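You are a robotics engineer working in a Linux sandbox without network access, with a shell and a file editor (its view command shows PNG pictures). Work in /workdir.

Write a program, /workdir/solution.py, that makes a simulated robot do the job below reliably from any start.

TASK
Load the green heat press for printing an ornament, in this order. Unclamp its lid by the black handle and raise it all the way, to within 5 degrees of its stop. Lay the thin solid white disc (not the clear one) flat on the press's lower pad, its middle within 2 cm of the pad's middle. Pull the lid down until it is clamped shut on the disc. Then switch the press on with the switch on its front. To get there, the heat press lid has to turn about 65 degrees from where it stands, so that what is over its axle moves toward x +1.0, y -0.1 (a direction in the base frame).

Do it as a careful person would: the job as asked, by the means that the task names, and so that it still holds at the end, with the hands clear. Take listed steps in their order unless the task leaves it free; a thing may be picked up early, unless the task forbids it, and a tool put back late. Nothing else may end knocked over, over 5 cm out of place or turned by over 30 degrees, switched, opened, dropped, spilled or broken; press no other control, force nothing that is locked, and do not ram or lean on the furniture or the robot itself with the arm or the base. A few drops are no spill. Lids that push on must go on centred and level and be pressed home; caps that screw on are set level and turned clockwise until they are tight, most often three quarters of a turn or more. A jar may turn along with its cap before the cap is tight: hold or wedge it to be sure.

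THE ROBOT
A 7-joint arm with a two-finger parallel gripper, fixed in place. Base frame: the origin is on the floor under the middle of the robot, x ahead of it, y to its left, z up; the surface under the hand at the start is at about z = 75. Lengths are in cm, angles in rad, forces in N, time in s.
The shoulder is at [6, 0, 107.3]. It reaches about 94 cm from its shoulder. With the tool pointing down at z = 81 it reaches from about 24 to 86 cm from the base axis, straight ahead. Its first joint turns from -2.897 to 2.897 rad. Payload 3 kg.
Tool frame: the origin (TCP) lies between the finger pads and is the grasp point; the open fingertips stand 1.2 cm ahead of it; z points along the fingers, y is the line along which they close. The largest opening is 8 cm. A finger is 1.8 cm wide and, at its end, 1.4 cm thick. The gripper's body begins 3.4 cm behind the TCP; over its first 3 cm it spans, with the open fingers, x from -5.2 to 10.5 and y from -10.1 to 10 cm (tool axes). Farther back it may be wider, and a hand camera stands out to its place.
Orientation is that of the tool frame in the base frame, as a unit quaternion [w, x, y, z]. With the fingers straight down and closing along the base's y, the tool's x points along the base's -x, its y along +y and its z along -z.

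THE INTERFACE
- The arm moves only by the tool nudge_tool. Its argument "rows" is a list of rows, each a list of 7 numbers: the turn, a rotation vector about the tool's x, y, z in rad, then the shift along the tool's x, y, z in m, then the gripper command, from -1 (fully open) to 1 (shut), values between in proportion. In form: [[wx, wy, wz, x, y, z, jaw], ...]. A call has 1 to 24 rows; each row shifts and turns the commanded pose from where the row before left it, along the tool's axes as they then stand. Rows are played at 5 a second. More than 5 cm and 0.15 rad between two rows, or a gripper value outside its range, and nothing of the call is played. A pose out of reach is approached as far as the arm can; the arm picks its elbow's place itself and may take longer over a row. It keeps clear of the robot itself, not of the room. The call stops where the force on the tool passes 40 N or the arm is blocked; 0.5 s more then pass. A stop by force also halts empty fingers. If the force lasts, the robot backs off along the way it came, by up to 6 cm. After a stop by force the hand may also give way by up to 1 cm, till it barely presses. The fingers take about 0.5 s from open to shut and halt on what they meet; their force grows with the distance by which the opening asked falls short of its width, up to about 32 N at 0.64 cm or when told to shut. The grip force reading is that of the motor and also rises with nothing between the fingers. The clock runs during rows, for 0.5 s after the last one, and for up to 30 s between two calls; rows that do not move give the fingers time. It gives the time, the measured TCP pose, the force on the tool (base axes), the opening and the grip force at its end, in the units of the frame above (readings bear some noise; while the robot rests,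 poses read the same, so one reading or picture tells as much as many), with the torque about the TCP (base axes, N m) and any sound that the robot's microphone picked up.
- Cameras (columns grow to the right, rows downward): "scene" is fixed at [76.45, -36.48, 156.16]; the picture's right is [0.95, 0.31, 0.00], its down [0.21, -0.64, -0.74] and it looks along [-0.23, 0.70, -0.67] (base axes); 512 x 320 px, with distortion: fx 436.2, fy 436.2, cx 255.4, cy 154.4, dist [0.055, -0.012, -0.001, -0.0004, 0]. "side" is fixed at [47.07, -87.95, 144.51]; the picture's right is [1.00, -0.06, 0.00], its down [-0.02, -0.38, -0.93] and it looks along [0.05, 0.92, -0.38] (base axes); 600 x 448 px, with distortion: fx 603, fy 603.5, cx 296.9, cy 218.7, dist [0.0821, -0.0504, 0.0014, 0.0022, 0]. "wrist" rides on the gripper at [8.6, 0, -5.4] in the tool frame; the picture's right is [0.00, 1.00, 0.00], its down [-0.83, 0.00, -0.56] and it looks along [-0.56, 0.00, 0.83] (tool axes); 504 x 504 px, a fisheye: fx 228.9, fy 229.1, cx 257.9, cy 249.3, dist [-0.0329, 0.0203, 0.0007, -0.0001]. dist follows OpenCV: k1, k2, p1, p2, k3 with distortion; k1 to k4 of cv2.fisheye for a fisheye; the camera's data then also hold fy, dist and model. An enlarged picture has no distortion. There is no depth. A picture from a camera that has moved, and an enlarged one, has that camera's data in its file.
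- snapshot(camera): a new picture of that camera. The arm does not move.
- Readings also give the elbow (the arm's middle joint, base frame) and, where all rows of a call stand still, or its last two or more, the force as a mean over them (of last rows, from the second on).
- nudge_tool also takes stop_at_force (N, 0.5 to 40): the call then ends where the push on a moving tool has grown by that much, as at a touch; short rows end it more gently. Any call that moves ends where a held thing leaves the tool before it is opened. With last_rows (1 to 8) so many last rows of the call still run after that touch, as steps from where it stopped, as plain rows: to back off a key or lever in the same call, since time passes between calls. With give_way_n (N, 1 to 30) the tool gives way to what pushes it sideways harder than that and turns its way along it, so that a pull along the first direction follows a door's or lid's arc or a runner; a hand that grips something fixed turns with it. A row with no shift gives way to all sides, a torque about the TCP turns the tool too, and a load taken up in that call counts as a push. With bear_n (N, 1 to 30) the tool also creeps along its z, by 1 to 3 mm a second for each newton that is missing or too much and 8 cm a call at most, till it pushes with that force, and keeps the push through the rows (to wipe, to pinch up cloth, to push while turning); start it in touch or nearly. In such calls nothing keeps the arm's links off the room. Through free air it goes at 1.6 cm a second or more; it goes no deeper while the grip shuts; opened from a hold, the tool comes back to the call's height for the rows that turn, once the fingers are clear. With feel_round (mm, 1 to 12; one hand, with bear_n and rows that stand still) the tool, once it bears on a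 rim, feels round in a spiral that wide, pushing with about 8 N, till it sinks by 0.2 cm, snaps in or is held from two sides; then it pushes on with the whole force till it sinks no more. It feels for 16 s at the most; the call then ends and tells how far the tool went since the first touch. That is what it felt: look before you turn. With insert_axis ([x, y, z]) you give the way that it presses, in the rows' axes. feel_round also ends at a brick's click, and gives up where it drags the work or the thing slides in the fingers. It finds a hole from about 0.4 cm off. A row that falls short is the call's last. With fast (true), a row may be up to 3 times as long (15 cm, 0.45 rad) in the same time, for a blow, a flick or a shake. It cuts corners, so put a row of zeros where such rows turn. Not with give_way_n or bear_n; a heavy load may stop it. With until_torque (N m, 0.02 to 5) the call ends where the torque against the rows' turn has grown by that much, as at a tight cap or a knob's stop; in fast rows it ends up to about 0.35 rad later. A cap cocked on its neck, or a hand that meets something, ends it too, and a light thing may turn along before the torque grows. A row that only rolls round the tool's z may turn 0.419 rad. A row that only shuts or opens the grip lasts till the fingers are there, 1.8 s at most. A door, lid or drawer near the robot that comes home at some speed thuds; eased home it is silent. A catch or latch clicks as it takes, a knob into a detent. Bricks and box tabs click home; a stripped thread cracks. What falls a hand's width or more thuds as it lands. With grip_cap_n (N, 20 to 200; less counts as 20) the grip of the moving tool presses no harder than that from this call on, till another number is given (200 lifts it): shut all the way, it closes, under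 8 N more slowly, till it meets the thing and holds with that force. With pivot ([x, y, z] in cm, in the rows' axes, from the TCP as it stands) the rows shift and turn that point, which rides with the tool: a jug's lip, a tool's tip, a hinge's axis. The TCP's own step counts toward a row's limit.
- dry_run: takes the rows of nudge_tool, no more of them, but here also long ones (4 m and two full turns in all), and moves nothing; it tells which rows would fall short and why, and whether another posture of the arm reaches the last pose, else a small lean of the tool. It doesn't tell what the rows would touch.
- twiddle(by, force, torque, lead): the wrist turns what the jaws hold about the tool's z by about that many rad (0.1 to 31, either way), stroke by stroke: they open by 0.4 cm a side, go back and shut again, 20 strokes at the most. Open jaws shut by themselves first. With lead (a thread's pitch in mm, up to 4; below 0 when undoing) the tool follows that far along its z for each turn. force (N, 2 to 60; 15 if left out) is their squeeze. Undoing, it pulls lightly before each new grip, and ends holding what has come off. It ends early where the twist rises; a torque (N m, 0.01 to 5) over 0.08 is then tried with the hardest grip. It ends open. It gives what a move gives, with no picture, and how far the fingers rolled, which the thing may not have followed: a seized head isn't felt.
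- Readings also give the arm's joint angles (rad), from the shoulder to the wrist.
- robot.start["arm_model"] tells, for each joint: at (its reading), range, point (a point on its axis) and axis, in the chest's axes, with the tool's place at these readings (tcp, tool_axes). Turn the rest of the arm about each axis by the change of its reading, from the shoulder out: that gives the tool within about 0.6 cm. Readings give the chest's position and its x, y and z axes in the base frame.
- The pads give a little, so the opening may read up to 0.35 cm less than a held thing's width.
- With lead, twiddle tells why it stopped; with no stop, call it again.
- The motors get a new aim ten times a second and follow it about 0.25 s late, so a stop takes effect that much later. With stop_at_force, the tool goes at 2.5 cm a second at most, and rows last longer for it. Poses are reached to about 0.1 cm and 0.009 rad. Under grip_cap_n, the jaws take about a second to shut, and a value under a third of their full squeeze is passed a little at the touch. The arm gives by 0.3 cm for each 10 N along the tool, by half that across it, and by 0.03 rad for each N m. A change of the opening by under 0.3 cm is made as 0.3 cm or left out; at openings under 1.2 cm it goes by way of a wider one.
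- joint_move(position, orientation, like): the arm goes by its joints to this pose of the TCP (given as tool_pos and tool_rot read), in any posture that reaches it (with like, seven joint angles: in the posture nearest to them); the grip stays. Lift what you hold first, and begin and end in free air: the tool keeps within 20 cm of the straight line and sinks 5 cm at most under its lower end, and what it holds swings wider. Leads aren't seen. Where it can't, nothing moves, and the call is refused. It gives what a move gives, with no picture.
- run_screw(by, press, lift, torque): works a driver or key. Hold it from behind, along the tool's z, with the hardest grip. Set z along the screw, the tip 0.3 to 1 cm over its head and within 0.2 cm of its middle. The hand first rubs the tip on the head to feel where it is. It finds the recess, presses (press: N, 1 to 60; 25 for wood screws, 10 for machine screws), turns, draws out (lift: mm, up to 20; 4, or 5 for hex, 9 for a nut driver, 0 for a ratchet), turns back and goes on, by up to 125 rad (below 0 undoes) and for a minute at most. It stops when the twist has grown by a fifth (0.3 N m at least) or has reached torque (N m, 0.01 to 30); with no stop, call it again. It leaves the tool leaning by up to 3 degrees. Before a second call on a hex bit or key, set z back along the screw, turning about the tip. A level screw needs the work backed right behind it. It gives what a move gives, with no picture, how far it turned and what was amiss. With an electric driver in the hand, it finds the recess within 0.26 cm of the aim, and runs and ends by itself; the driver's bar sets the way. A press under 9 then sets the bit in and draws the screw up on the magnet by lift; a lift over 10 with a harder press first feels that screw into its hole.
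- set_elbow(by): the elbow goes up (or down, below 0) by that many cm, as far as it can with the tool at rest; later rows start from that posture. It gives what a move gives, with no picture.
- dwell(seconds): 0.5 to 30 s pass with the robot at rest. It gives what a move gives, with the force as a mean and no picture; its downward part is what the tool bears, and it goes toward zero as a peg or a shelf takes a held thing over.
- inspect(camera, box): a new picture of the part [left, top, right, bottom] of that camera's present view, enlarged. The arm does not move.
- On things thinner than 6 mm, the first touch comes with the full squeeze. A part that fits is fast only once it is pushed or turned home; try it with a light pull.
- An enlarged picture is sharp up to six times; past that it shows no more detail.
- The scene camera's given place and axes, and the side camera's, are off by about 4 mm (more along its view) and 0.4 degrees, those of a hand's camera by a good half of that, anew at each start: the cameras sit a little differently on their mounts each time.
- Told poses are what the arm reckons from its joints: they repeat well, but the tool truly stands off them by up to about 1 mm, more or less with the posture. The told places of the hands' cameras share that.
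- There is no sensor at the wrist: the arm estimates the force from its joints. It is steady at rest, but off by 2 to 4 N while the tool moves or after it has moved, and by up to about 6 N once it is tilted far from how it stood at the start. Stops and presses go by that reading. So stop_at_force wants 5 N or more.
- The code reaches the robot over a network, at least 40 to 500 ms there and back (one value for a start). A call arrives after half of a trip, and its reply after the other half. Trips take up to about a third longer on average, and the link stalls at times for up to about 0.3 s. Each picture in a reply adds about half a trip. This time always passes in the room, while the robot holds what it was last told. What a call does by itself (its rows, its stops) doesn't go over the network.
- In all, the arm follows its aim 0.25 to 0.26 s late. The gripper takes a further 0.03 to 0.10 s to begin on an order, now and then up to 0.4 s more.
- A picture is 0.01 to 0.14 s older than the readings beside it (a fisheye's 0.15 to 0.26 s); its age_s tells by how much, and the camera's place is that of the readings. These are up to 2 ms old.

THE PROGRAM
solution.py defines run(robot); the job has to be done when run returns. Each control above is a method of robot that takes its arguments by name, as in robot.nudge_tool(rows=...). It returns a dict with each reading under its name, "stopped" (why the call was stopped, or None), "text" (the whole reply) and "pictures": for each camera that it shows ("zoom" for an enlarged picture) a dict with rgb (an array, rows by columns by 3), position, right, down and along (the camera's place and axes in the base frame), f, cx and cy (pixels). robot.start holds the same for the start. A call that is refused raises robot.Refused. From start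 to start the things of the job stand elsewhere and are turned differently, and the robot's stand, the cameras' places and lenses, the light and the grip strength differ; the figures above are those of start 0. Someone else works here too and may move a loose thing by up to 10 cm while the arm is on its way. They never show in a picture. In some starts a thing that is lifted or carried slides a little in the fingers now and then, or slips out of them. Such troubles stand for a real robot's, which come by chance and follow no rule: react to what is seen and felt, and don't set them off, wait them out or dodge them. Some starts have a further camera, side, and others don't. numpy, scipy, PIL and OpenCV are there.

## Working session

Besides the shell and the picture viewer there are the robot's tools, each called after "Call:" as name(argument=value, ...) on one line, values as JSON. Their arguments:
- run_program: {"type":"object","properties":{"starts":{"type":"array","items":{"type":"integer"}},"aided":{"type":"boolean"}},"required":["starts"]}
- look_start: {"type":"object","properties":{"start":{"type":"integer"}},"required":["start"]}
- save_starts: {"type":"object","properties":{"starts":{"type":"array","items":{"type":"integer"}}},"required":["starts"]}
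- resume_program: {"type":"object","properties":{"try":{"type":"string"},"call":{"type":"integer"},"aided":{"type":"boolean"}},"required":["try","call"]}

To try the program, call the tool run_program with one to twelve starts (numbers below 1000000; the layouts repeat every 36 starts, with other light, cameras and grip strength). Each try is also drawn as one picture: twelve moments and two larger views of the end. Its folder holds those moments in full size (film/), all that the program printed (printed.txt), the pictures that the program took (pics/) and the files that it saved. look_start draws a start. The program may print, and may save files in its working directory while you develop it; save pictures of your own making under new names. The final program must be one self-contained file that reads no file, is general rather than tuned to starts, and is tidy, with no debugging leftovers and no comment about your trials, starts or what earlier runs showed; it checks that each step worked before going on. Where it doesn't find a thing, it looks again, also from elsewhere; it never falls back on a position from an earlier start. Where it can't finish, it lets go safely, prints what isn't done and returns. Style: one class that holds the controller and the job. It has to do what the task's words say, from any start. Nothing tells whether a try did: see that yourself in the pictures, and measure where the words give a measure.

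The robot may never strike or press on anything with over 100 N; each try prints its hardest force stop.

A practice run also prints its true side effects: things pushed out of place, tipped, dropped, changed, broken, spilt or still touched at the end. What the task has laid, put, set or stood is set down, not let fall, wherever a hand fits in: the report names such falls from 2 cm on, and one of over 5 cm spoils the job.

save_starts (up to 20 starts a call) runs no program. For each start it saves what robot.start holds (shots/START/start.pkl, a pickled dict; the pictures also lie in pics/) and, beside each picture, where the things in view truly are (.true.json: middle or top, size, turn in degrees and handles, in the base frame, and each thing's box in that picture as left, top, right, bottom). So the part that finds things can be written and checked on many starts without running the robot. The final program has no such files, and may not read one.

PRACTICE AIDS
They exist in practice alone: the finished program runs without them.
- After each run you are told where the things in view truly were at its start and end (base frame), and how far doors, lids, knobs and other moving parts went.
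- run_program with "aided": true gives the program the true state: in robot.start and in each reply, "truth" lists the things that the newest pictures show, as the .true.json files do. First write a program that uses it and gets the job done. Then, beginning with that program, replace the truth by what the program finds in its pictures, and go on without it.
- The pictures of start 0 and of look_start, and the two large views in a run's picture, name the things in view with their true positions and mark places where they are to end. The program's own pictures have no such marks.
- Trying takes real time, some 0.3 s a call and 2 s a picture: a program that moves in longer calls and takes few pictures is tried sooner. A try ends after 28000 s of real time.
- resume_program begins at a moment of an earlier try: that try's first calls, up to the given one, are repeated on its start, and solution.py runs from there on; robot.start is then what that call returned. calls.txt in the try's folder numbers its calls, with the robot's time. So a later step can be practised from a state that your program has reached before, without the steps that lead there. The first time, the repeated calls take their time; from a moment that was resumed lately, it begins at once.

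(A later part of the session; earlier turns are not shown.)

Call:
run_program(starts=[15,16], aided=true)

```text
start 15: the program ran to its end; ended at 34 s after 15 calls; force stops 0; side effects: none; picture: runs/015_start15/film.png
truly, at the start (base frame, cm): heat press lid middle [73.8, 39.0, 84.0], turned to -0.0 degrees (shut 0.0, open 65.0); white print blank middle [54.8, -9.3, 75.1], turned 54.0 degrees; start key middle [78.0, 4.0, 98.7], slid to -0.0 (shut 0.0, open 0.2); engraver switch middle [73.3, -1.3, 95.0], slid to 0.0 (shut 0.0, open 1.4)
truly, at the end (base frame, cm): heat press lid middle [73.8, 39.0, 84.0], turned to -0.0 degrees (shut 0.0, open 65.0); white print blank middle [54.8, -9.3, 75.1], turned 54.0 degrees; heat press switch middle [63.4, 35.2, 77.1], slid to 0.0 (shut 0.0, open 1.4); heat press middle [79.2, 38.8, 81.2], turned -93.0 degrees; start key middle [78.0, 4.0, 98.7], slid to -0.0 (shut 0.0, open 0.2); laser engraver middle [84.0, 4.0, 86.8], turned -90.0 degrees; engraver switch middle [73.3, -1.3, 95.0], slid to 0.0 (shut 0.0, open 1.4); heat press cord middle [100.8, 31.7, 77.0]; heat press plug middle [107.3, 26.0, 83.5], turned -90.0 degrees; engraver drawer middle [81.5, 4.0, 78.1], slid to 0.0 (shut 0.0, open 15.5)
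truly, parts that move: heat press lid turns from 0 (shut) to 65 (open) degrees: -0 at the start, -0 to -0 on the way, -0 at the end; start key slides from 0 (shut) to 2 (open) mm: -0 at the start, -0 to -0 on the way, -0 at the end; engraver switch slides from 0 (shut) to 14 (open) mm: 0 at the start, 0 to 0 on the way, 0 at the end; heat press switch slides from 0 (shut) to 14 (open) mm: 0 at the start, 0 to 0 on the way, 0 at the end; engraver drawer slides from 0 (shut) to 155 (open) mm: 0 at the start, 0 to 0 on the way, 0 at the end
calib [ 0.22  0.04 -0.24] 0.79
find [72.77 38.76 -2.57] 0.69
-28 False [-28.    -0.39 100.  ]
-14 False [-13.9    0.21 100.01]
0 False [-0.1   0.82 99.98]

start 16: the program ran to its end; ended at 29 s after 16 calls; force stops 0; side effects: none; picture: runs/015_start16/film.png
truly, at the start (base frame, cm): heat press lid middle [82.6, -23.3, 84.0], turned to -0.0 degrees (shut 0.0, open 65.0); white print blank middle [36.8, -30.4, 75.1], turned -111.0 degrees; heat press switch middle [72.9, -17.8, 77.1], slid to 0.0 (shut 0.0, open 1.4)
truly, at the end (base frame, cm): heat press lid middle [82.6, -23.3, 84.0], turned to -0.0 degrees (shut 0.0, open 65.0); white print blank middle [36.8, -30.4, 75.1], turned -111.0 degrees; heat press switch middle [72.9, -17.8, 77.1], slid to 0.0 (shut 0.0, open 1.4); heat press middle [85.9, -27.6, 81.2], turned -143.0 degrees; start key middle [65.1, -52.3, 98.7], slid to -0.0 (shut 0.0, open 0.2); laser engraver middle [69.3, -56.6, 86.8], turned -135.0 degrees; engraver switch middle [58.0, -52.8, 95.0], slid to 0.0 (shut 0.0, open 1.4); heat press cord middle [97.7, -48.4, 77.7]; engraver drawer middle [67.5, -54.8, 78.1], slid to 0.0 (shut 0.0, open 15.5); heat press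 plug middle [101.3, -57.5, 83.5], turned -135.0 degrees
truly, parts that move: heat press lid turns from 0 (shut) to 65 (open) degrees: -0 at the start, -0 to -0 on the way, -0 at the end; heat press switch slides from 0 (shut) to 14 (open) mm: 0 at the start, 0 to 0 on the way, 0 at the end; engraver switch slides from 0 (shut) to 14 (open) mm: 0 at the start, 0 to 0 on the way, 0 at the end; start key slides from 0 (shut) to 2 (open) mm: -0 at the start, -0 to -0 on the way, -0 at the end; engraver drawer slides from 0 (shut) to 155 (open) mm: 0 at the start, 0 to 0 on the way, 0 at the end
calib [-0.16  0.01  0.04] 0.77
find [ 82.19 -22.83 -52.99] 0.65
-28 False [-28.    -1.14 100.01]
-14 False [-13.94   0.88 100.01]
0 True [-0.34  0.29 99.85]
```

```bash
cd /workdir && cp tools/v1.py solution.py && wc solution.py
```

```text
  610  3461 29035 solution.py
```

```bash
cd /workdir && sed -n 1,420p tools/v1.py
```

```text
"""Loads the green heat press: raise the lid, lay the white disc on the pad, clamp the lid, switch on.

Lengths are in cm and angles in degrees. The press's own frame has its origin on the floor under the
middle of the pad: u runs back to the hinge, v to the left, z up. Things are found by sliding models
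of their outlines over pictures from the hand's camera.
"""
import cv2
import numpy as np
from scipy.ndimage import gaussian_filter, map_coordinates
from scipy.spatial.transform import Rotation

np.set_printoptions(suppress=True)
UP = np.array([0.0, 0.0, 1.0])
TABLE_Z = 75.0
PAD_Z = 81.0
PIVOT = np.array([16.0, 0.0, 85.0])
HANDLE = np.array([-11.5, 0.0, 90.0])
HANDLE_WIDTH = 2.4
LID_STOP = 65.0
CLAMP_RANGE = 9.0               # below this angle the clamp pulls the lid shut
SWITCH_OFF = np.array([-9.7, -4.3, 77.1])
SWITCH_TRAVEL = 1.4             # toward -v
DISC_RADIUS = 3.7               # of its white face
DISC_THICKNESS = 0.3
DISC_WIDTH = 7.45               # the opening of the jaws round it
FINGERTIP = 1.25                # height of the TCP over a surface that the fingertips touch
FULL_GAP = 8.0


# ---------------------------------------------------------------- geometry and pictures

def turn(axis, degrees):
    return Rotation.from_euler(axis, degrees, degrees=True).as_matrix()


def bearing(vector):
    return np.degrees(np.arctan2(vector[1], vector[0]))


def tool_axes(yaw, tilt, roll=0.0):
    """Fingers down, leaning by tilt toward the heading yaw, then rolled about themselves."""
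    return turn("z", yaw) @ turn("y", 180 - tilt) @ turn("z", roll)


def circle(count, middle=0.0, half=180.0):
    """Level unit vectors spread over an arc."""
    angles = np.radians(middle + half * ((2 * np.arange(count) + 1) / count - 1))
    return np.stack([np.cos(angles), np.sin(angles), 0 * angles], -1)


def square(centre, extent, step):
    """A level grid of points round a centre."""
    x, y = np.meshgrid(*[np.arange(-extent, extent + step / 2, step)] * 2)
    return centre + np.stack([x, y, 0 * x], -1)


def on_lid(points, angle):
    """Where points of the shut lid come to lie at a lid angle, in the press's frame."""
    return PIVOT + (np.asarray(points) - PIVOT) @ turn("y", angle).T


def on_table(poses, points):
    """Points of the press in the base frame, for each of its poses (x, y, yaw)."""
    cos, sin = np.cos(np.radians(poses[:, 2:])), np.sin(np.radians(poses[:, 2:]))
    u, v, z = points.T
    return np.stack([poses[:, :1] + cos * u - sin * v, poses[:, 1:2] + sin * u + cos * v, z + 0 * cos], -1)


def project(pic, points):
    """The columns and rows at which base-frame points appear in a picture."""
    offset = np.asarray(points, float) - pic["position"]
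    x, y, z = (offset @ np.asarray(pic[axis]) for axis in ("right", "down", "along"))
    k = pic.get("dist")
    if pic.get("model") == "fisheye":
        radius = np.hypot(x, y) + 1e-9
        angle = np.arctan2(radius, z)
        gain = angle * np.polyval([*k[::-1], 1], angle ** 2) / radius
    else:
        gain = 1 / np.maximum(z, 1e-3)
        if k is not None:
            gain = gain * np.polyval([k[1], k[0], 1], np.minimum((x * x + y * y) * gain ** 2, 1))
    return np.stack([pic["cx"] + pic["f"] * gain * x, pic["cy"] + pic.get("fy", pic["f"]) * gain * y], -1)


def sample(image, pic, points, outside="nearest"):
    """An image's values at base-frame points."""
    at = project(pic, points)
    return map_coordinates(image, [at[..., 1], at[..., 0]], order=1, mode=outside)


def shades(pic, place, blur):
    """Measures of colour that exposure leaves alone, blurred by so many cm at a place."""
    sigma = max(0.6, blur * pic["f"] / np.linalg.norm(place - pic["position"]))
    r, g, b = cv2.split(pic["rgb"].astype(np.float32))
    unlit = np.clip(2 * g - r, 0, g)        # leaves out the display's red digits
    r, g, b, unlit = (cv2.GaussianBlur(plane, (0, 0), sigma) for plane in (r, g, b, unlit))

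    def excess(more, less):
        return (more - less) / (more + less + 10)

    return {"light": np.log((r + g + b) / 3 + 8), "dark": -np.log(unlit + 8), "brown": excess(r, b),
            "yellow": excess(np.minimum(r, g), b), "red": excess(r, np.maximum(g, b))}


def outline(shade, contrast, corners, spacing=0.4):
    """A flat polygon that has more of a shade than its surround, as edge points with inward normals."""
    corners = np.array(corners, float)
    following = np.roll(corners, -1, 0)
    axis = np.cross(corners, following).sum(0)
    points, normals = [], []
    for a, b in zip(corners, following):
        count = max(1, round(np.linalg.norm(b - a) / spacing))
        inward = np.cross(axis, b - a)
        points += [a + (b - a) * (i + 0.5) / count for i in range(count)]
        normals += [inward / np.linalg.norm(inward)] * count
    return shade, contrast, np.array(points), np.array(normals)


def front_plate(u, right, left, bottom, top):
    return [(u, right, bottom), (u, left, bottom), (u, left, top), (u, right, top)]


DISPLAY = outline("dark", 1.0, front_plate(-9.0, 0.35, 7.68, 76.4, 78.05))
SWITCH_LEGEND = outline("light", 0.8, front_plate(-9.0, -6.72, -3.28, 77.98, 78.87))
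LABEL_CORNERS = front_plate(-8.22, -6.05, 6.05, 83.35, 84.66)
LABEL = outline("yellow", 0.5, LABEL_CORNERS)
# An open finger's black pad as the hand's camera sees it, laid on the tool's y-z plane.
FINGER_PAD = [(3.61, -0.97), (4.36, -0.98), (5.31, 0.02), (5.46, 0.02), (5.46, 1.7), (4.27, 1.68), (4.08, 1.38),
              (4.08, 1.16), (3.86, 1.03), (3.68, 0.62), (3.61, 0.03), (3.75, -0.18), (3.61, -0.39)]
FINGERS = [outline("dark", 0.8, [(0, side * y, z) for y, z in FINGER_PAD], 0.2) for side in (1, -1)]


def fit(pic, outlines, place, guess, span, per_cm, coarse, fine):
    """Searches, coarse to fine, for the parameters at which outlines lie on the picture's edges.

    place(parameters, points) puts model points into the base frame; per_cm tells how much of each
    parameter moves them by 1 cm. Gives the parameters and a score from -1 to 1.
    """
    best, span, per_cm = (np.array(value, float) for value in (guess, span, per_cm))
    middle = place(best[None], outlines[0][2]).mean((0, 1))
    step = coarse
    while step > 0.01:
        reach = max(step, fine)
        images = shades(pic, middle, reach / 2)
        ticks = [np.arange(-n, n + 1) * step * k for n, k in zip(np.round(span / per_cm / step), per_cm)]
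        tries = best + np.stack(np.meshgrid(*ticks), -1).reshape(-1, len(best))
        scores = 0
        for shade, contrast, points, normals in outlines:
            inside, outside = (sample(images[shade], pic, place(tries, points + side * reach * normals))
                               for side in (1, -1))
            scores = scores + np.tanh((inside - outside) / contrast).mean(1) / len(outlines)
        best, span, step = tries[scores.argmax()], 1.5 * step * per_cm, step / 2
    return best, scores.max()


def green_place(pics):
    """The place within reach that most pictures show in the press's blue-green, or None."""
    points = square(np.array([0, 0, PAD_Z + 2]), 100, 1.0)
    votes = 0
    for pic in pics:
        rgb = cv2.GaussianBlur(pic["rgb"].astype(np.float32), (0, 0), 1)
        white = np.median(rgb[rgb.sum(2) >= np.percentile(rgb.sum(2), 60)], 0)
        r, g, b = cv2.split(rgb * (white[1] / white))
        green = (g - r > 0.16 * (g + r + 10)) & (b - r > 0.5 * (g - r)) & (b < 1.12 * g)
        votes = votes + sample(green.astype(np.float32), pic, points, "constant")
    distance = np.linalg.norm(points[..., :2], axis=-1)
    votes = gaussian_filter(votes * (distance > 35) * (distance < 100), 6)
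    return points.reshape(-1, 3)[votes.argmax()] if votes.max() > 0.2 else None


def round_things(pic, centre, extent, count):
    """The likeliest middles of bright, disc-sized circles on the level of centre, best first."""
    step = 0.15
    points = square(centre, extent, step)
    light = sample(shades(pic, centre, 0.1)["light"], pic, points)

    def shifted(by):
        matrix = np.float32([[1, 0, -by[0] / step], [0, 1, -by[1] / step]])
        return cv2.warpAffine(light, matrix, light.shape, borderMode=cv2.BORDER_REPLICATE)

    score = np.mean([np.tanh((shifted((DISC_RADIUS - 0.35) * way) - shifted((DISC_RADIUS + 0.2) * way)) / 0.05)
                     for way in circle(32)], 0)
    score -= 0.7 * np.maximum(gaussian_filter(score, 1.5 / step), 0)
    found = []
    while len(found) < count and score.max() > 0.4:
        found.append(points.reshape(-1, 3)[score.argmax()])
        score[np.linalg.norm(points - found[-1], axis=-1) < 3] = 0
    return found


def fit_disc(pic, guess):
    """Fits a circle to the half of a disc's edge that faces the camera, where its rim shows.

    Gives the middle, the radius, the edge's score and by how much the rim is browner than the face.
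    """
    ways = circle(60, bearing(pic["position"] - guess), 95)

    def place(circles, points):
        x, y, radius = circles.T[:, :, None]
        scale = radius / DISC_RADIUS
        return np.stack([x + scale * points[:, 0], y + scale * points[:, 1], guess[2] + 0 * scale * points[:, 2]], -1)

    (x, y, radius), score = fit(pic, [("light", 0.4, DISC_RADIUS * ways, -ways)], place,
                                [*guess[:2], DISC_RADIUS], [0.7, 0.7, 0.25], [1, 1, 1], 0.12, 0.05)
    middle, near = np.array([x, y, guess[2]]), ways[15:45]
    brown = shades(pic, middle, 0.02)["brown"]
    rim, face = middle + (radius + 0.06) * near - 0.12 * UP, middle + (radius - 0.4) * near
    return middle, radius, score, np.median(sample(brown, pic, rim) - sample(brown, pic, face))


# ---------------------------------------------------------------- the controller and the job

class HeatPressJob:
    def __init__(self, robot):
        self.robot = robot
        self.reading = robot.start
        self.aim = None                     # the pose last commanded, while it is known
        self.gap = FULL_GAP                 # the opening last commanded
        self.holding = None                 # "handle", "disc" or None
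        self.clicked = False
        self.camera_shift = np.zeros(3)     # from the hand camera's told place to its true one, in tool axes
        self.first_pose = self.place, self.axes
        self.press = None                   # x, y, yaw
        self.lid = 0.0
        self.other_discs = []

    # ---- moving

    @property
    def place(self):
        return np.array(self.reading["tool_pos"], float)

    @property
    def axes(self):
        w, x, y, z = self.reading["tool_rot"]
        return Rotation.from_quat([x, y, z, w]).as_matrix()

    def play(self, rows, **options):
        """Plays rows with the present opening; tells whether they ran to their end."""
        jaw = 1 - 2 * self.gap / FULL_GAP
        for first in range(0, len(rows), 24):
            self.reading = self.robot.nudge_tool(
                rows=[[*map(float, row), jaw] for row in rows[first:first + 24]], **options)
            self.clicked |= "click" in self.reading["text"]
            if self.reading["stopped"]:
                self.aim = None
                if "as much as was asked" not in self.reading["stopped"]: print("STOP", self.reading["stopped"][:90], self.local(self.place).round(1))
                return False
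        return True

    def move(self, *poses, step=4.0, **options):
        """Leads the tool along straight lines through poses, by step cm a row; tells whether it wasn't stopped.

        Rows go on from the commanded pose, which the measured one stands in for unless the handle is held.
        """
        place, axes = self.place, self.axes
        if self.aim and (self.holding == "handle" or (
                np.linalg.norm(self.aim[0] - place) < 0.15
                and Rotation.from_matrix(axes.T @ self.aim[1]).magnitude() < 0.012)):
            place, axes = self.aim
        rows = []
        for next_place, next_axes in poses:
            shift, spin = next_place - place, Rotation.from_matrix(axes.T @ next_axes).as_rotvec()
            count = int(max(np.linalg.norm(shift) / step, np.linalg.norm(spin) / 0.13)) + 1
            for _ in range(count):
                rows.append([*spin / count, *axes.T @ shift / count / 100])
                axes = axes @ Rotation.from_rotvec(spin / count).as_matrix()
            place = next_place
        self.aim = place, axes
        return self.play(rows + [[0] * 6] * 2, **options)

    def travel(self, *poses, step=4.0):
        """A move through free air, which has to arrive."""
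        if not self.move(*poses, step=step):
            raise RuntimeError(f"the arm was stopped on its way ({self.reading['stopped']})")

    def set_gap(self, gap, **options):
        self.gap = gap
        self.play([[0] * 6] * 2, **options)
        return self.reading["finger_gap"]

    def back_off(self, distance):
        self.move((self.place - distance * self.axes[:, 2], self.axes), step=2)

    def touch_down(self, place, axes, surface):
        """Lowers the fingertips gently on to a surface; tells how far over it they were stopped."""
        spot = place * [1, 1, 0] + (surface + FINGERTIP) * UP
        if self.move((spot + 0.6 * UP, axes), step=0.3, stop_at_force=8):
            self.move((spot + 0.5 * UP, axes))
            self.move((spot - 0.25 * UP, axes), step=0.05, stop_at_force=5)
        return self.place[2] - spot[2]

    # ---- the press's frame

    def at(self, *point):
        """Points of the press's frame, given as u, v, z or as an array, in the base frame."""
        return np.squeeze(point) @ turn("z", self.press[2]).T + [*self.press[:2], 0]

    def local(self, place):
        return (place - [*self.press[:2], 0]) @ turn("z", self.press[2])

    def facing(self, tilt, yaw=0.0, roll=0.0):
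        return tool_axes(self.press[2] + yaw, tilt, roll)

    def handle_pose(self, angle, pull=0.0):
        """The grip on the handle, pulled toward the front by so much. Near the clamp it turns with the lid."""
        tilt = np.interp(angle, [-CLAMP_RANGE, CLAMP_RANGE], [60 + CLAMP_RANGE, 60 - CLAMP_RANGE])
        return self.at(on_lid(HANDLE, angle) - [pull, 0, 0]), self.facing(tilt, roll=-90)

    # ---- seeing

    def look(self, points):
        """An enlarged picture of some points from the hand's camera."""
        camera = dict(self.robot.start["pictures"]["wrist"])
        first_place, first_axes = self.first_pose
        at = project(camera, first_place + (np.asarray(points) - self.place) @ self.axes @ first_axes.T)
        size = np.array(camera["rgb"].shape[1::-1])
        low = np.clip(at.min(0), 0, size - 41)
        high = np.clip(at.max(0), low + 40, size - 1)
        pic = dict(self.robot.inspect(camera="wrist", box=[int(edge) for edge in (*low, *high)])["pictures"]["zoom"])
        pic["position"] = np.array(pic["position"]) + self.axes @ self.camera_shift
        return pic

    def calibrate(self):
        """Finds the hand camera's true place from where it sees the open fingers."""
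        place, axes = self.place, self.axes
        pic = self.look(place + np.array([(0, y, z) for y in (-6, 6) for z in (-1.5, 2.5)]) @ axes.T)
        shift, score = fit(pic, FINGERS, lambda shifts, points: place + (points - shifts[:, None]) @ axes.T,
                           [0, 0, 0], [1, 1, 1], [1, 1, 1], 0.2, 0.06)
        if score > 0.4:
            self.camera_shift += shift
        print("calib", self.camera_shift.round(2), round(score, 2))

    def search_green(self):
        """The press's rough place, from all cameras, turning the hand round the robot where needed."""
        for heading in (None, 0, 50, 100, -50, -100):
            if heading is not None:
                for way in np.linspace(bearing(self.place), heading, 4):
                    self.travel((turn("z", way) @ [45, 0, 118], tool_axes(way, 10)))
            place = green_place([self.robot.snapshot(camera=name)["pictures"][name]
                                 for name in self.robot.start["pictures"]])
            if place is not None:
                yield place

    def find_press(self):
        """Finds the press without knowing where it stood, its lid being as last seen."""
        label = outline("yellow", 0.5, on_lid(LABEL_CORNERS, self.lid))
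        for rough in self.search_green():
            heading = bearing(rough)
            self.travel((rough + turn("z", heading) @ [-35, 0, 26], tool_axes(heading, 10 + 0.4 * self.lid)))
            self.calibrate()
            pic = self.look(np.vstack([rough + 17 * circle(8) + rise * UP for rise in (-6, 0.4 * self.lid)]))
            pose, score = fit(pic, [label, DISPLAY, SWITCH_LEGEND], on_table,
                              [*rough[:2], heading], [9, 9, 60], [1, 1, 6], 0.6, 0.12)
            print("find", pose.round(2), round(score, 2))
            if score > 0.35:
                self.press = pose
                return
        raise RuntimeError("the press is not to be seen")

    def measure_press(self, highest_lid):
        """Renews the press's pose and its lid's angle from where the hand is; tells whether it could."""
        angles = np.linspace(0, highest_lid, 3)
        pic = self.look(self.at(np.vstack([front_plate(-9, -11, 11, TABLE_Z - 1, PAD_Z)]
                                          + [on_lid(front_plate(-8, -8, 8, 81, 87), a) for a in angles])))
        pose, score = fit(pic, [DISPLAY, SWITCH_LEGEND], on_table, self.press, [2.4, 2.4, 8], [1, 1, 6], 0.3, 0.12)
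        (lid,), lid_score = fit(
            pic, [LABEL], lambda tries, points: np.array([on_table(pose[None], on_lid(points, a))[0] for a, in tries]),
            [highest_lid / 2], [highest_lid / 2 + 3], [2.4], 0.3, 0.12)
        print("press", pose.round(2), round(score, 2), "lid", round(lid, 1), round(lid_score, 2))
        if score < 0.35 or lid_score < 0.2:
            return False
        self.press, self.lid = pose, lid
        return True

    def overview(self):
        """Measures the press and its lid from in front of it, searching anew if it has gone."""
        for side in (-4, -12, -4):
            self.travel((self.at(-26, side, 112), self.facing(35, -side - 4)))
            if self.measure_press(LID_STOP + 3):
                return
            if side == -12:
                self.find_press()
        raise RuntimeError("the press can't be made out")

    def see_disc(self, centre, extent, brown=-1.0):
        """The middle of the white disc's face, on the level of centre and near it, or None.

        The clear disc is wider, and has neither a strong edge nor a brown rim.
        """
        found = None
        others = round_things(self.look(centre + extent * circle(8)), centre, extent, 4)
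        for guess in others:
            middle, radius, edge, rim = fit_disc(self.look(guess + 5.5 * circle(8)), guess)
            print("disc", self.local(middle).round(2), "r %.2f e %.2f b %.2f" % (radius, edge, rim))
            if edge > 0.45 and abs(radius - DISC_RADIUS) < 0.12 and rim > brown:
                found = middle
                break
        return found

    def find_disc(self):
        """Searches the table in front of the machines for the white disc."""
        for u, v in ((-30, -20), (-24, -35), (-24, -3), (-30, -55)):
            self.travel((self.at(u, v, 112), self.facing(0)))
            disc = self.see_disc(self.at(-26, v, TABLE_Z + DISC_THICKNESS), 36)
            if disc is not None:
                return disc
        raise RuntimeError("the white disc is not to be seen")

    def disc_on_pad(self):
        return self.see_disc(self.at(-2, 0, PAD_Z + DISC_THICKNESS), 9)

    def switch_position(self):
        """How far the red slider stands toward its mark I, as a share of its travel."""
        offsets = np.array([(0, v, z) for v in np.arange(-3.5, 2, 0.05) for z in np.arange(-0.5, 0.51, 0.1)])
        points = self.at(SWITCH_OFF + offsets)
        pic = self.look(self.at(SWITCH_OFF + front_plate(0, -5, 4, -3, 3)))
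        red = sample(shades(pic, points[0], 0.03)["red"], pic, points) > 0.25
        return -offsets[red, 1].mean() / SWITCH_TRAVEL if red.sum() > 60 else 0.0
```

```bash
cd /workdir && sed -n '421,$p' tools/v1.py
```

```text
    # ---- the lid

    def take_handle(self):
        """Grips the handle of the lid as it stands; tells whether the fingers have it."""
        place, axes = self.handle_pose(self.lid)
        self.gap = 6.0
        via = self.at(-25, -6, 108), self.facing(30, roll=-55)
        self.travel(via, (place - 10 * axes[:, 2], axes))
        if self.lid < CLAMP_RANGE and not self.measure_press(CLAMP_RANGE):
            self.travel(via)
            return False
        place, axes = self.handle_pose(self.lid)
        self.travel((place - 5 * axes[:, 2], axes), step=1.5)
        if self.move((place, axes), step=0.5, stop_at_force=10):
            self.holding = "handle"
            if abs(self.set_gap(0, grip_cap_n=200) - HANDLE_WIDTH) < 0.35:
                return True
        self.leave_handle()
        return False

    def leave_handle(self):
        self.set_gap(6.0)
        self.holding = None
        self.back_off(10)
        self.gap = FULL_GAP
        self.travel((self.at(-25, -6, 110), self.facing(35, roll=-55)))

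    def unclamp(self):
        """Lifts the lid out of its clamp. A pull toward the front keeps the press from tipping back."""
        slip = self.place - self.handle_pose(self.lid)[0]
        print("slip", (slip @ self.axes).round(2), self.reading["grasp_force"])
        poses = []
        for angle in np.linspace(self.lid, CLAMP_RANGE, 19):
            place, axes = self.handle_pose(angle, np.interp(angle, [0, 3, 6, CLAMP_RANGE], [0, 0.9, 0.9, 0.2]))
            poses.append((place + slip, axes))
        moved = self.move(*poses)
        print("unclamp", moved, self.local(self.place).round(2), self.reading["finger_gap"], self.reading["wrist_force"])
        return moved and abs(self.reading["finger_gap"] - HANDLE_WIDTH) < 0.35

    def swing(self, start, end, step=1.5, **options):
        """Leads the handle along its arc in loose fingers, which let it turn."""
        self.set_gap(HANDLE_WIDTH + 0.4)
        angles = np.linspace(start, end, int(abs(end - start) / 2.5) + 2)
        return self.move(*map(self.handle_pose, angles), step=step, **options)

    def open_lid(self):
        for _ in range(4):
            if self.take_handle():
                if self.lid > CLAMP_RANGE or self.unclamp():
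                    if self.swing(max(self.lid, CLAMP_RANGE), LID_STOP - 3):
                        self.swing(LID_STOP - 3, LID_STOP + 1.5, step=0.15, stop_at_force=6)
                    print("top", self.local(self.place).round(2), self.reading["wrist_force"])
                self.leave_handle()
            self.overview()
            if self.lid > LID_STOP - 3:
                return
        raise RuntimeError("the lid did not open")

    def close_lid(self):
        for _ in range(4):
            self.clicked = False
            if self.take_handle():
                if self.lid < CLAMP_RANGE or self.swing(self.lid, CLAMP_RANGE):
                    self.set_gap(0)
                    angles = np.linspace(min(self.lid, CLAMP_RANGE), -1, 21)
                    if self.move(*map(self.handle_pose, angles)) and not self.clicked:
                        self.move(self.handle_pose(-3), step=0.1, stop_at_force=25)
                    print("shut", self.local(self.place).round(2), self.reading["wrist_force"], self.clicked)
                self.leave_handle()
            self.overview()
            if self.lid < (1.5 if self.clicked else 0.7):
                return
        raise RuntimeError("the lid did not clamp")

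    # ---- the disc

    def pick_disc(self, disc, tilt):
        """Lines the open fingers up with the disc and grips it by its rim; tells whether they have it."""
        axes = self.facing(tilt)
        self.travel((disc + 12 * UP, axes))
        for _ in range(6):
            self.travel((disc + 4 * UP, axes), step=2)
            self.calibrate()
            seen = self.see_disc(disc, 13, brown=0.06)
            if seen is None:
                break
            shift, disc = np.linalg.norm(seen - disc), seen
            if shift > 1.5:
                self.travel((self.place + 4 * UP, axes), (disc + 8 * UP, axes), step=2)
            elif shift < 0.3:
                self.travel((disc + 2.2 * UP, axes), step=1)
                height = self.touch_down(disc, axes, disc[2] - DISC_THICKNESS)
                print("touch", round(height, 2), ((self.place - disc) @ axes).round(2))
                if height < 0.22 and abs(self.set_gap(0, grip_cap_n=25) - DISC_WIDTH) < 0.25:
                    self.holding = "disc"
                    return True
                self.set_gap(FULL_GAP)
        self.travel((self.place + 8 * UP, axes), step=2)
        return False

    def carry_disc(self):
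        """Carries the disc low over the table to the pad and sets it down; tells whether it got there."""
        u, v, z = self.local(self.place) + 1.7 * UP
        level, leaning = self.facing(4), self.facing(11)
        way = [(self.at(u, v, z), self.axes)]
        if z < PAD_Z:
            way += [(self.at(min(u, -19), v, z), self.axes), (self.at(-19, -1.5, z), level),
                    (self.at(-16.5, -1.5, 80), level), (self.at(-13.5, -1.5, 84), leaning)]
        arrived = self.move(*way, (self.at(-0.5, 0, 84), leaning), step=1.5)
        print("carry", arrived, self.local(self.place).round(2), self.reading["finger_gap"], self.reading["stopped"])
        if not arrived or abs(self.reading["finger_gap"] - DISC_WIDTH) > 0.4:
            return False
        height = self.touch_down(self.at(-0.5, 0, 0), leaning, PAD_Z)
        print("down", round(height, 2), self.reading["finger_gap"])
        return True

    def leave_disc(self):
        self.set_gap(FULL_GAP)
        self.holding = None
        u, v, z = self.local(self.place)
        self.travel((self.at(u - 0.5, v, z + 3), self.axes), (self.at(min(u, -16), v, z + 11), self.axes), step=2)

    def load_disc(self):
        for _ in range(6):
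            disc = self.disc_on_pad()
            if disc is not None and np.linalg.norm(self.local(disc)[:2]) < 1.4:
                return
            if self.pick_disc(self.find_disc(), 4) if disc is None else self.pick_disc(disc, 11):
                self.carry_disc()
                self.leave_disc()
            self.overview()
            if self.lid < LID_STOP - 4:
                self.open_lid()
        raise RuntimeError("the disc did not get on to the pad")

    # ---- the switch

    def switch_on(self):
        """Slides the switch with the inner side of one open finger, the hand leaning under the handle."""
        front = self.at(-22, -4, 96), self.facing(5)
        for attempt in range(5):
            self.travel(front)
            if not self.measure_press(CLAMP_RANGE):
                self.overview()
                continue
            position = self.switch_position()
            print("switch", round(position, 2))
            if position > 0.75:
                return
            axes = self.facing(34, -25, -8)
            u, v, z = -12.5 + 0.15 * attempt, -6.2, 77.95
            self.travel((self.at(-22, v, 84), axes), (self.at(-17.5, v, z + 0.5), axes), step=2)
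            self.travel((self.at(-16, v, z), axes), step=1)
            if not self.move((self.at(u, v, z), axes), step=0.2, stop_at_force=8):
                u = self.local(self.place)[0] - 0.25
                self.move((self.at(u, v, z), axes))
            print("in", self.local(self.place).round(2), self.local(np.array(self.reading["elbow"])).round(0))
            self.clicked = False
            self.move((self.at(u, -8.8 - 0.15 * attempt, z), axes), step=0.15)
            print("slid", self.local(self.place).round(2), self.reading["wrist_force"], self.clicked)
            self.move((self.at(u, -7.3, z), axes), step=0.5)
            self.travel((self.at(-17.5, -7.3, z + 0.5), axes), (self.at(-22, v, 84), axes), step=1.5)
        raise RuntimeError("the switch did not stay on")

    # ---- the job

    def let_go(self):
        """Sets down or frees what the hand holds, and draws it back."""
        if self.holding == "disc":
            self.move((self.place - 10 * UP, self.axes), step=0.1, stop_at_force=5)
        self.set_gap(FULL_GAP)
        self.holding = None
        self.back_off(8)

    def run(self):
        steps = [("find the press", self.find_press), ("raise the lid", self.open_lid),
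                 ("lay the disc on the pad", self.load_disc), ("clamp the lid", self.close_lid),
                 ("switch the press on", self.switch_on)]
        for index, (_, step) in enumerate(steps):
            try:
                step()
            except (RuntimeError, self.robot.Refused) as trouble:
                self.let_go()
                print(f"Gave up: {trouble}. Not done: {', '.join(name for name, _ in steps[index:])}.")
                return
        print("The disc is clamped in the press and the press is on.")


def run(robot):
    HeatPressJob(robot).run()
```

View /workdir/start0/pics/000_scene.png

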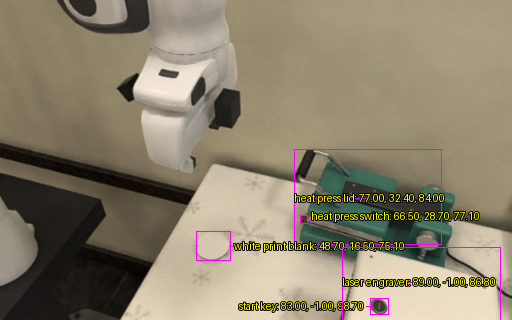

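```bash
cd /workdir && ls runs | tail -30; cat tools/coll.py; cat tools/data.py; cat tools/geo.py | head -60; ls tools
```

```text
008_start1
008_start14
008_start44
008_start84
009_start26
009_start35
010_start0
010_start13
010_start16
010_start18
010_start25
010_start30
010_start31
010_start34
010_start6
010_start7
010_start8
010_start9
011_start1
012_start0
012_start14
012_start16
012_start6
012_start7
012_start9
013_start1
014_start16
014_start7
015_start15
015_start16
import numpy as np
from base import *
def grid(lo,hi,st=.5):
    ax=[np.linspace(l,h,max(2,int(np.ceil((h-l)/st))+1)) for l,h in zip(lo,hi)]
    P=np.stack(np.meshgrid(*ax,indexing='ij'),-1).reshape(-1,3)
    m=np.zeros(len(P),int)
    for i in range(3): m+=(np.isclose(P[:,i],lo[i])|np.isclose(P[:,i],hi[i]))
    return P[m>=1]
Rc=np.array([[0,1,0],[-.83,0,-.56],[-.56,0,.83]]).T
body=grid([-1,-10.1,-10],[1,10.1,-3.4],.7); body[:,0]*=1.9+(-3.4-body[:,2])/6.6*1.2
th=np.linspace(0,6.28,24)
link=np.array([[4.5*np.cos(t),4.5*np.sin(t),z] for t in th for z in np.arange(-30,-10,1.)])
PARTS=dict(body=body,box=grid([-5.2,-1.8,-8.2],[-3,1.8,-4.3]),cam=grid([-1.25,-1.25,-2.5],[1.25,1.25,0])@Rc.T+[8.6,0,-5.4],link=np.vstack([link,grid([-3,-9,-15],[3,-4,-11],1)]))
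def fingers(gap):
    g=gap/2; t=grid([-.9,g,-1],[.9,g+1.4,1.2],.3); u=grid([-1.05,g+.5,-3.4],[1.05,g+2.6,-1.5])
    return dict(tipL=t,tipR=t*[1,-1,1],up=np.vstack([u,u*[1,-1,1]]))
def sbox(P,lo,hi,r=0):
    lo=np.array(lo)+r;hi=np.array(hi)-r
    q=np.abs(P-(lo+hi)/2)-(hi-lo)/2
    return np.linalg.norm(np.maximum(q,0),axis=1)+np.minimum(q.max(1),0)-r
def scap(P,a,b,r):
    a=np.array(a,float);b=np.array(b,float);t=np.clip((P-a)@(b-a)/((b-a)@(b-a)),0,1)
    return np.linalg.norm(P-a-t[:,None]*(b-a),axis=1)-r
def world(P,ang=0,handle=True):
    Q=(P-[16,0,85])@Ry(D(ang))+[16,0,85]
    d=dict(table=P[:,2]-75,base=sbox(P,[-9,-9.8,75],[21,9.8,79.1]),pad=sbox(P,[-7.7,-7.7,79],[7.7,7.7,81]),lid=np.minimum(sbox(Q,[-8.3,-8.1,83],[8.3,8.1,85.6]),sbox(Q,[-7.8,-7.8,81.3],[7.8,7.8,83])))
    A=Q.copy();A[:,1]=abs(A[:,1])
    d['bail']=np.minimum(scap(A,[-11.5,5,90],[-8,5,90],.65),scap(A,[-8,5,90],[-2.3,4.8,85.5],.65))
    if handle: d['handle']=scap(A,[-11.5,0,90],[-11.5,4.3,90],1.25)
    return d
def clear(p,R,gap,ang=0,skip=(),handle=True):
    out=[]
    for k,P in {**PARTS,**fingers(gap)}.items():
        if k in skip: continue
        for o,d in world(P@R.T+p,ang,handle).items(): out.append((round(float(d.min()),2),k,o))
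    return sorted(out)
import pickle,glob,numpy as np,cv2
from base import *
ST=[0,6,7,8,9,13,16,18,25,30,31,34]
def dat(n):
    d=pickle.load(open(f'/workdir/runs/010_start{n}/data.pkl','rb'))
    for k,c in d.items():
        if isinstance(c,dict):
            for j in('position','right','down','along'): c[j]=np.array(c[j],float)
    return d
def mont(ims,cols,out,scale=1):
    h=max(i.shape[0] for i in ims); w=max(i.shape[1] for i in ims); rows=(len(ims)+cols-1)//cols
    M=np.zeros((rows*h,cols*w,3),np.uint8)
    for k,i in enumerate(ims):
        if i.ndim==2: i=np.dstack([i]*3)
        M[k//cols*h:k//cols*h+i.shape[0],k%cols*w:k%cols*w+i.shape[1]]=i
    if scale!=1: M=cv2.resize(M,None,fx=scale,fy=scale,interpolation=cv2.INTER_AREA)
    cv2.imwrite('/workdir/view/'+out,M[:,:,::-1])
import json,cv2,numpy as np,sys
sys.path.insert(0,'/workdir/tools')
from base import *
def load(f):
    c=json.load(open(f+'.json')); c['rgb']=cv2.imread(f+'.png')[:,:,::-1].copy()
    for k in('position','right','down','along'): c[k]=np.array(c[k])
    return c
def ray(c,u,v):
    d=c['along']+c['right']*(u-c['cx'])/c['f']+c['down']*(v-c['cy'])/c['f']; return d/np.linalg.norm(d)
def tri(obs):
    A=np.zeros((3,3));b=np.zeros(3)
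    for c,u,v in obs:
        d=ray(c,u,v);M=np.eye(3)-np.outer(d,d);A+=M;b+=M@c['position']
    p=np.linalg.solve(A,b)
    return p,max(np.linalg.norm(np.cross(p-c['position'],ray(c,u,v))) for c,u,v in obs)
def hit(c,u,v,ax,val):
    d=ray(c,u,v); return c['position']+d*(val-c['position'][ax])/d[ax]
import pickle,glob
def shot(n):
    s=pickle.load(open(f'/workdir/shots/{n}/start.pkl','rb')); T={}
    for f in glob.glob(f'/workdir/shots/{n}/pics/*.true.json'):
        for t in json.load(open(f))['things']: T[t['name']]=t
    l=T['heat press lid']; pv=np.array(l['pivot']); d=pv-np.array(l['centre']); yaw=np.arctan2(d[1],d[0])
    O=pv-Rz(yaw)@[16,0,85]
    return s,T,O,yaw
def rect(c,O,yaw,z,ur,vr,res):
    u=np.arange(ur[1],ur[0],-res); v=np.arange(vr[1],vr[0],-res)
    U,V=np.meshgrid(u,v,indexing='ij'); P=np.stack([U,V,np.full_like(U,z)],-1)@Rz(yaw).T+O
    q=project(c,P).astype(np.float32)
    return cv2.remap(np.ascontiguousarray(c['rgb'][:,:,::-1]),q[...,0],q[...,1],cv2.INTER_LINEAR)
base.py
cat.py
coll.py
data.py
geo.py
ik.py
mont.py
per.py
summ.py
v1.py
```

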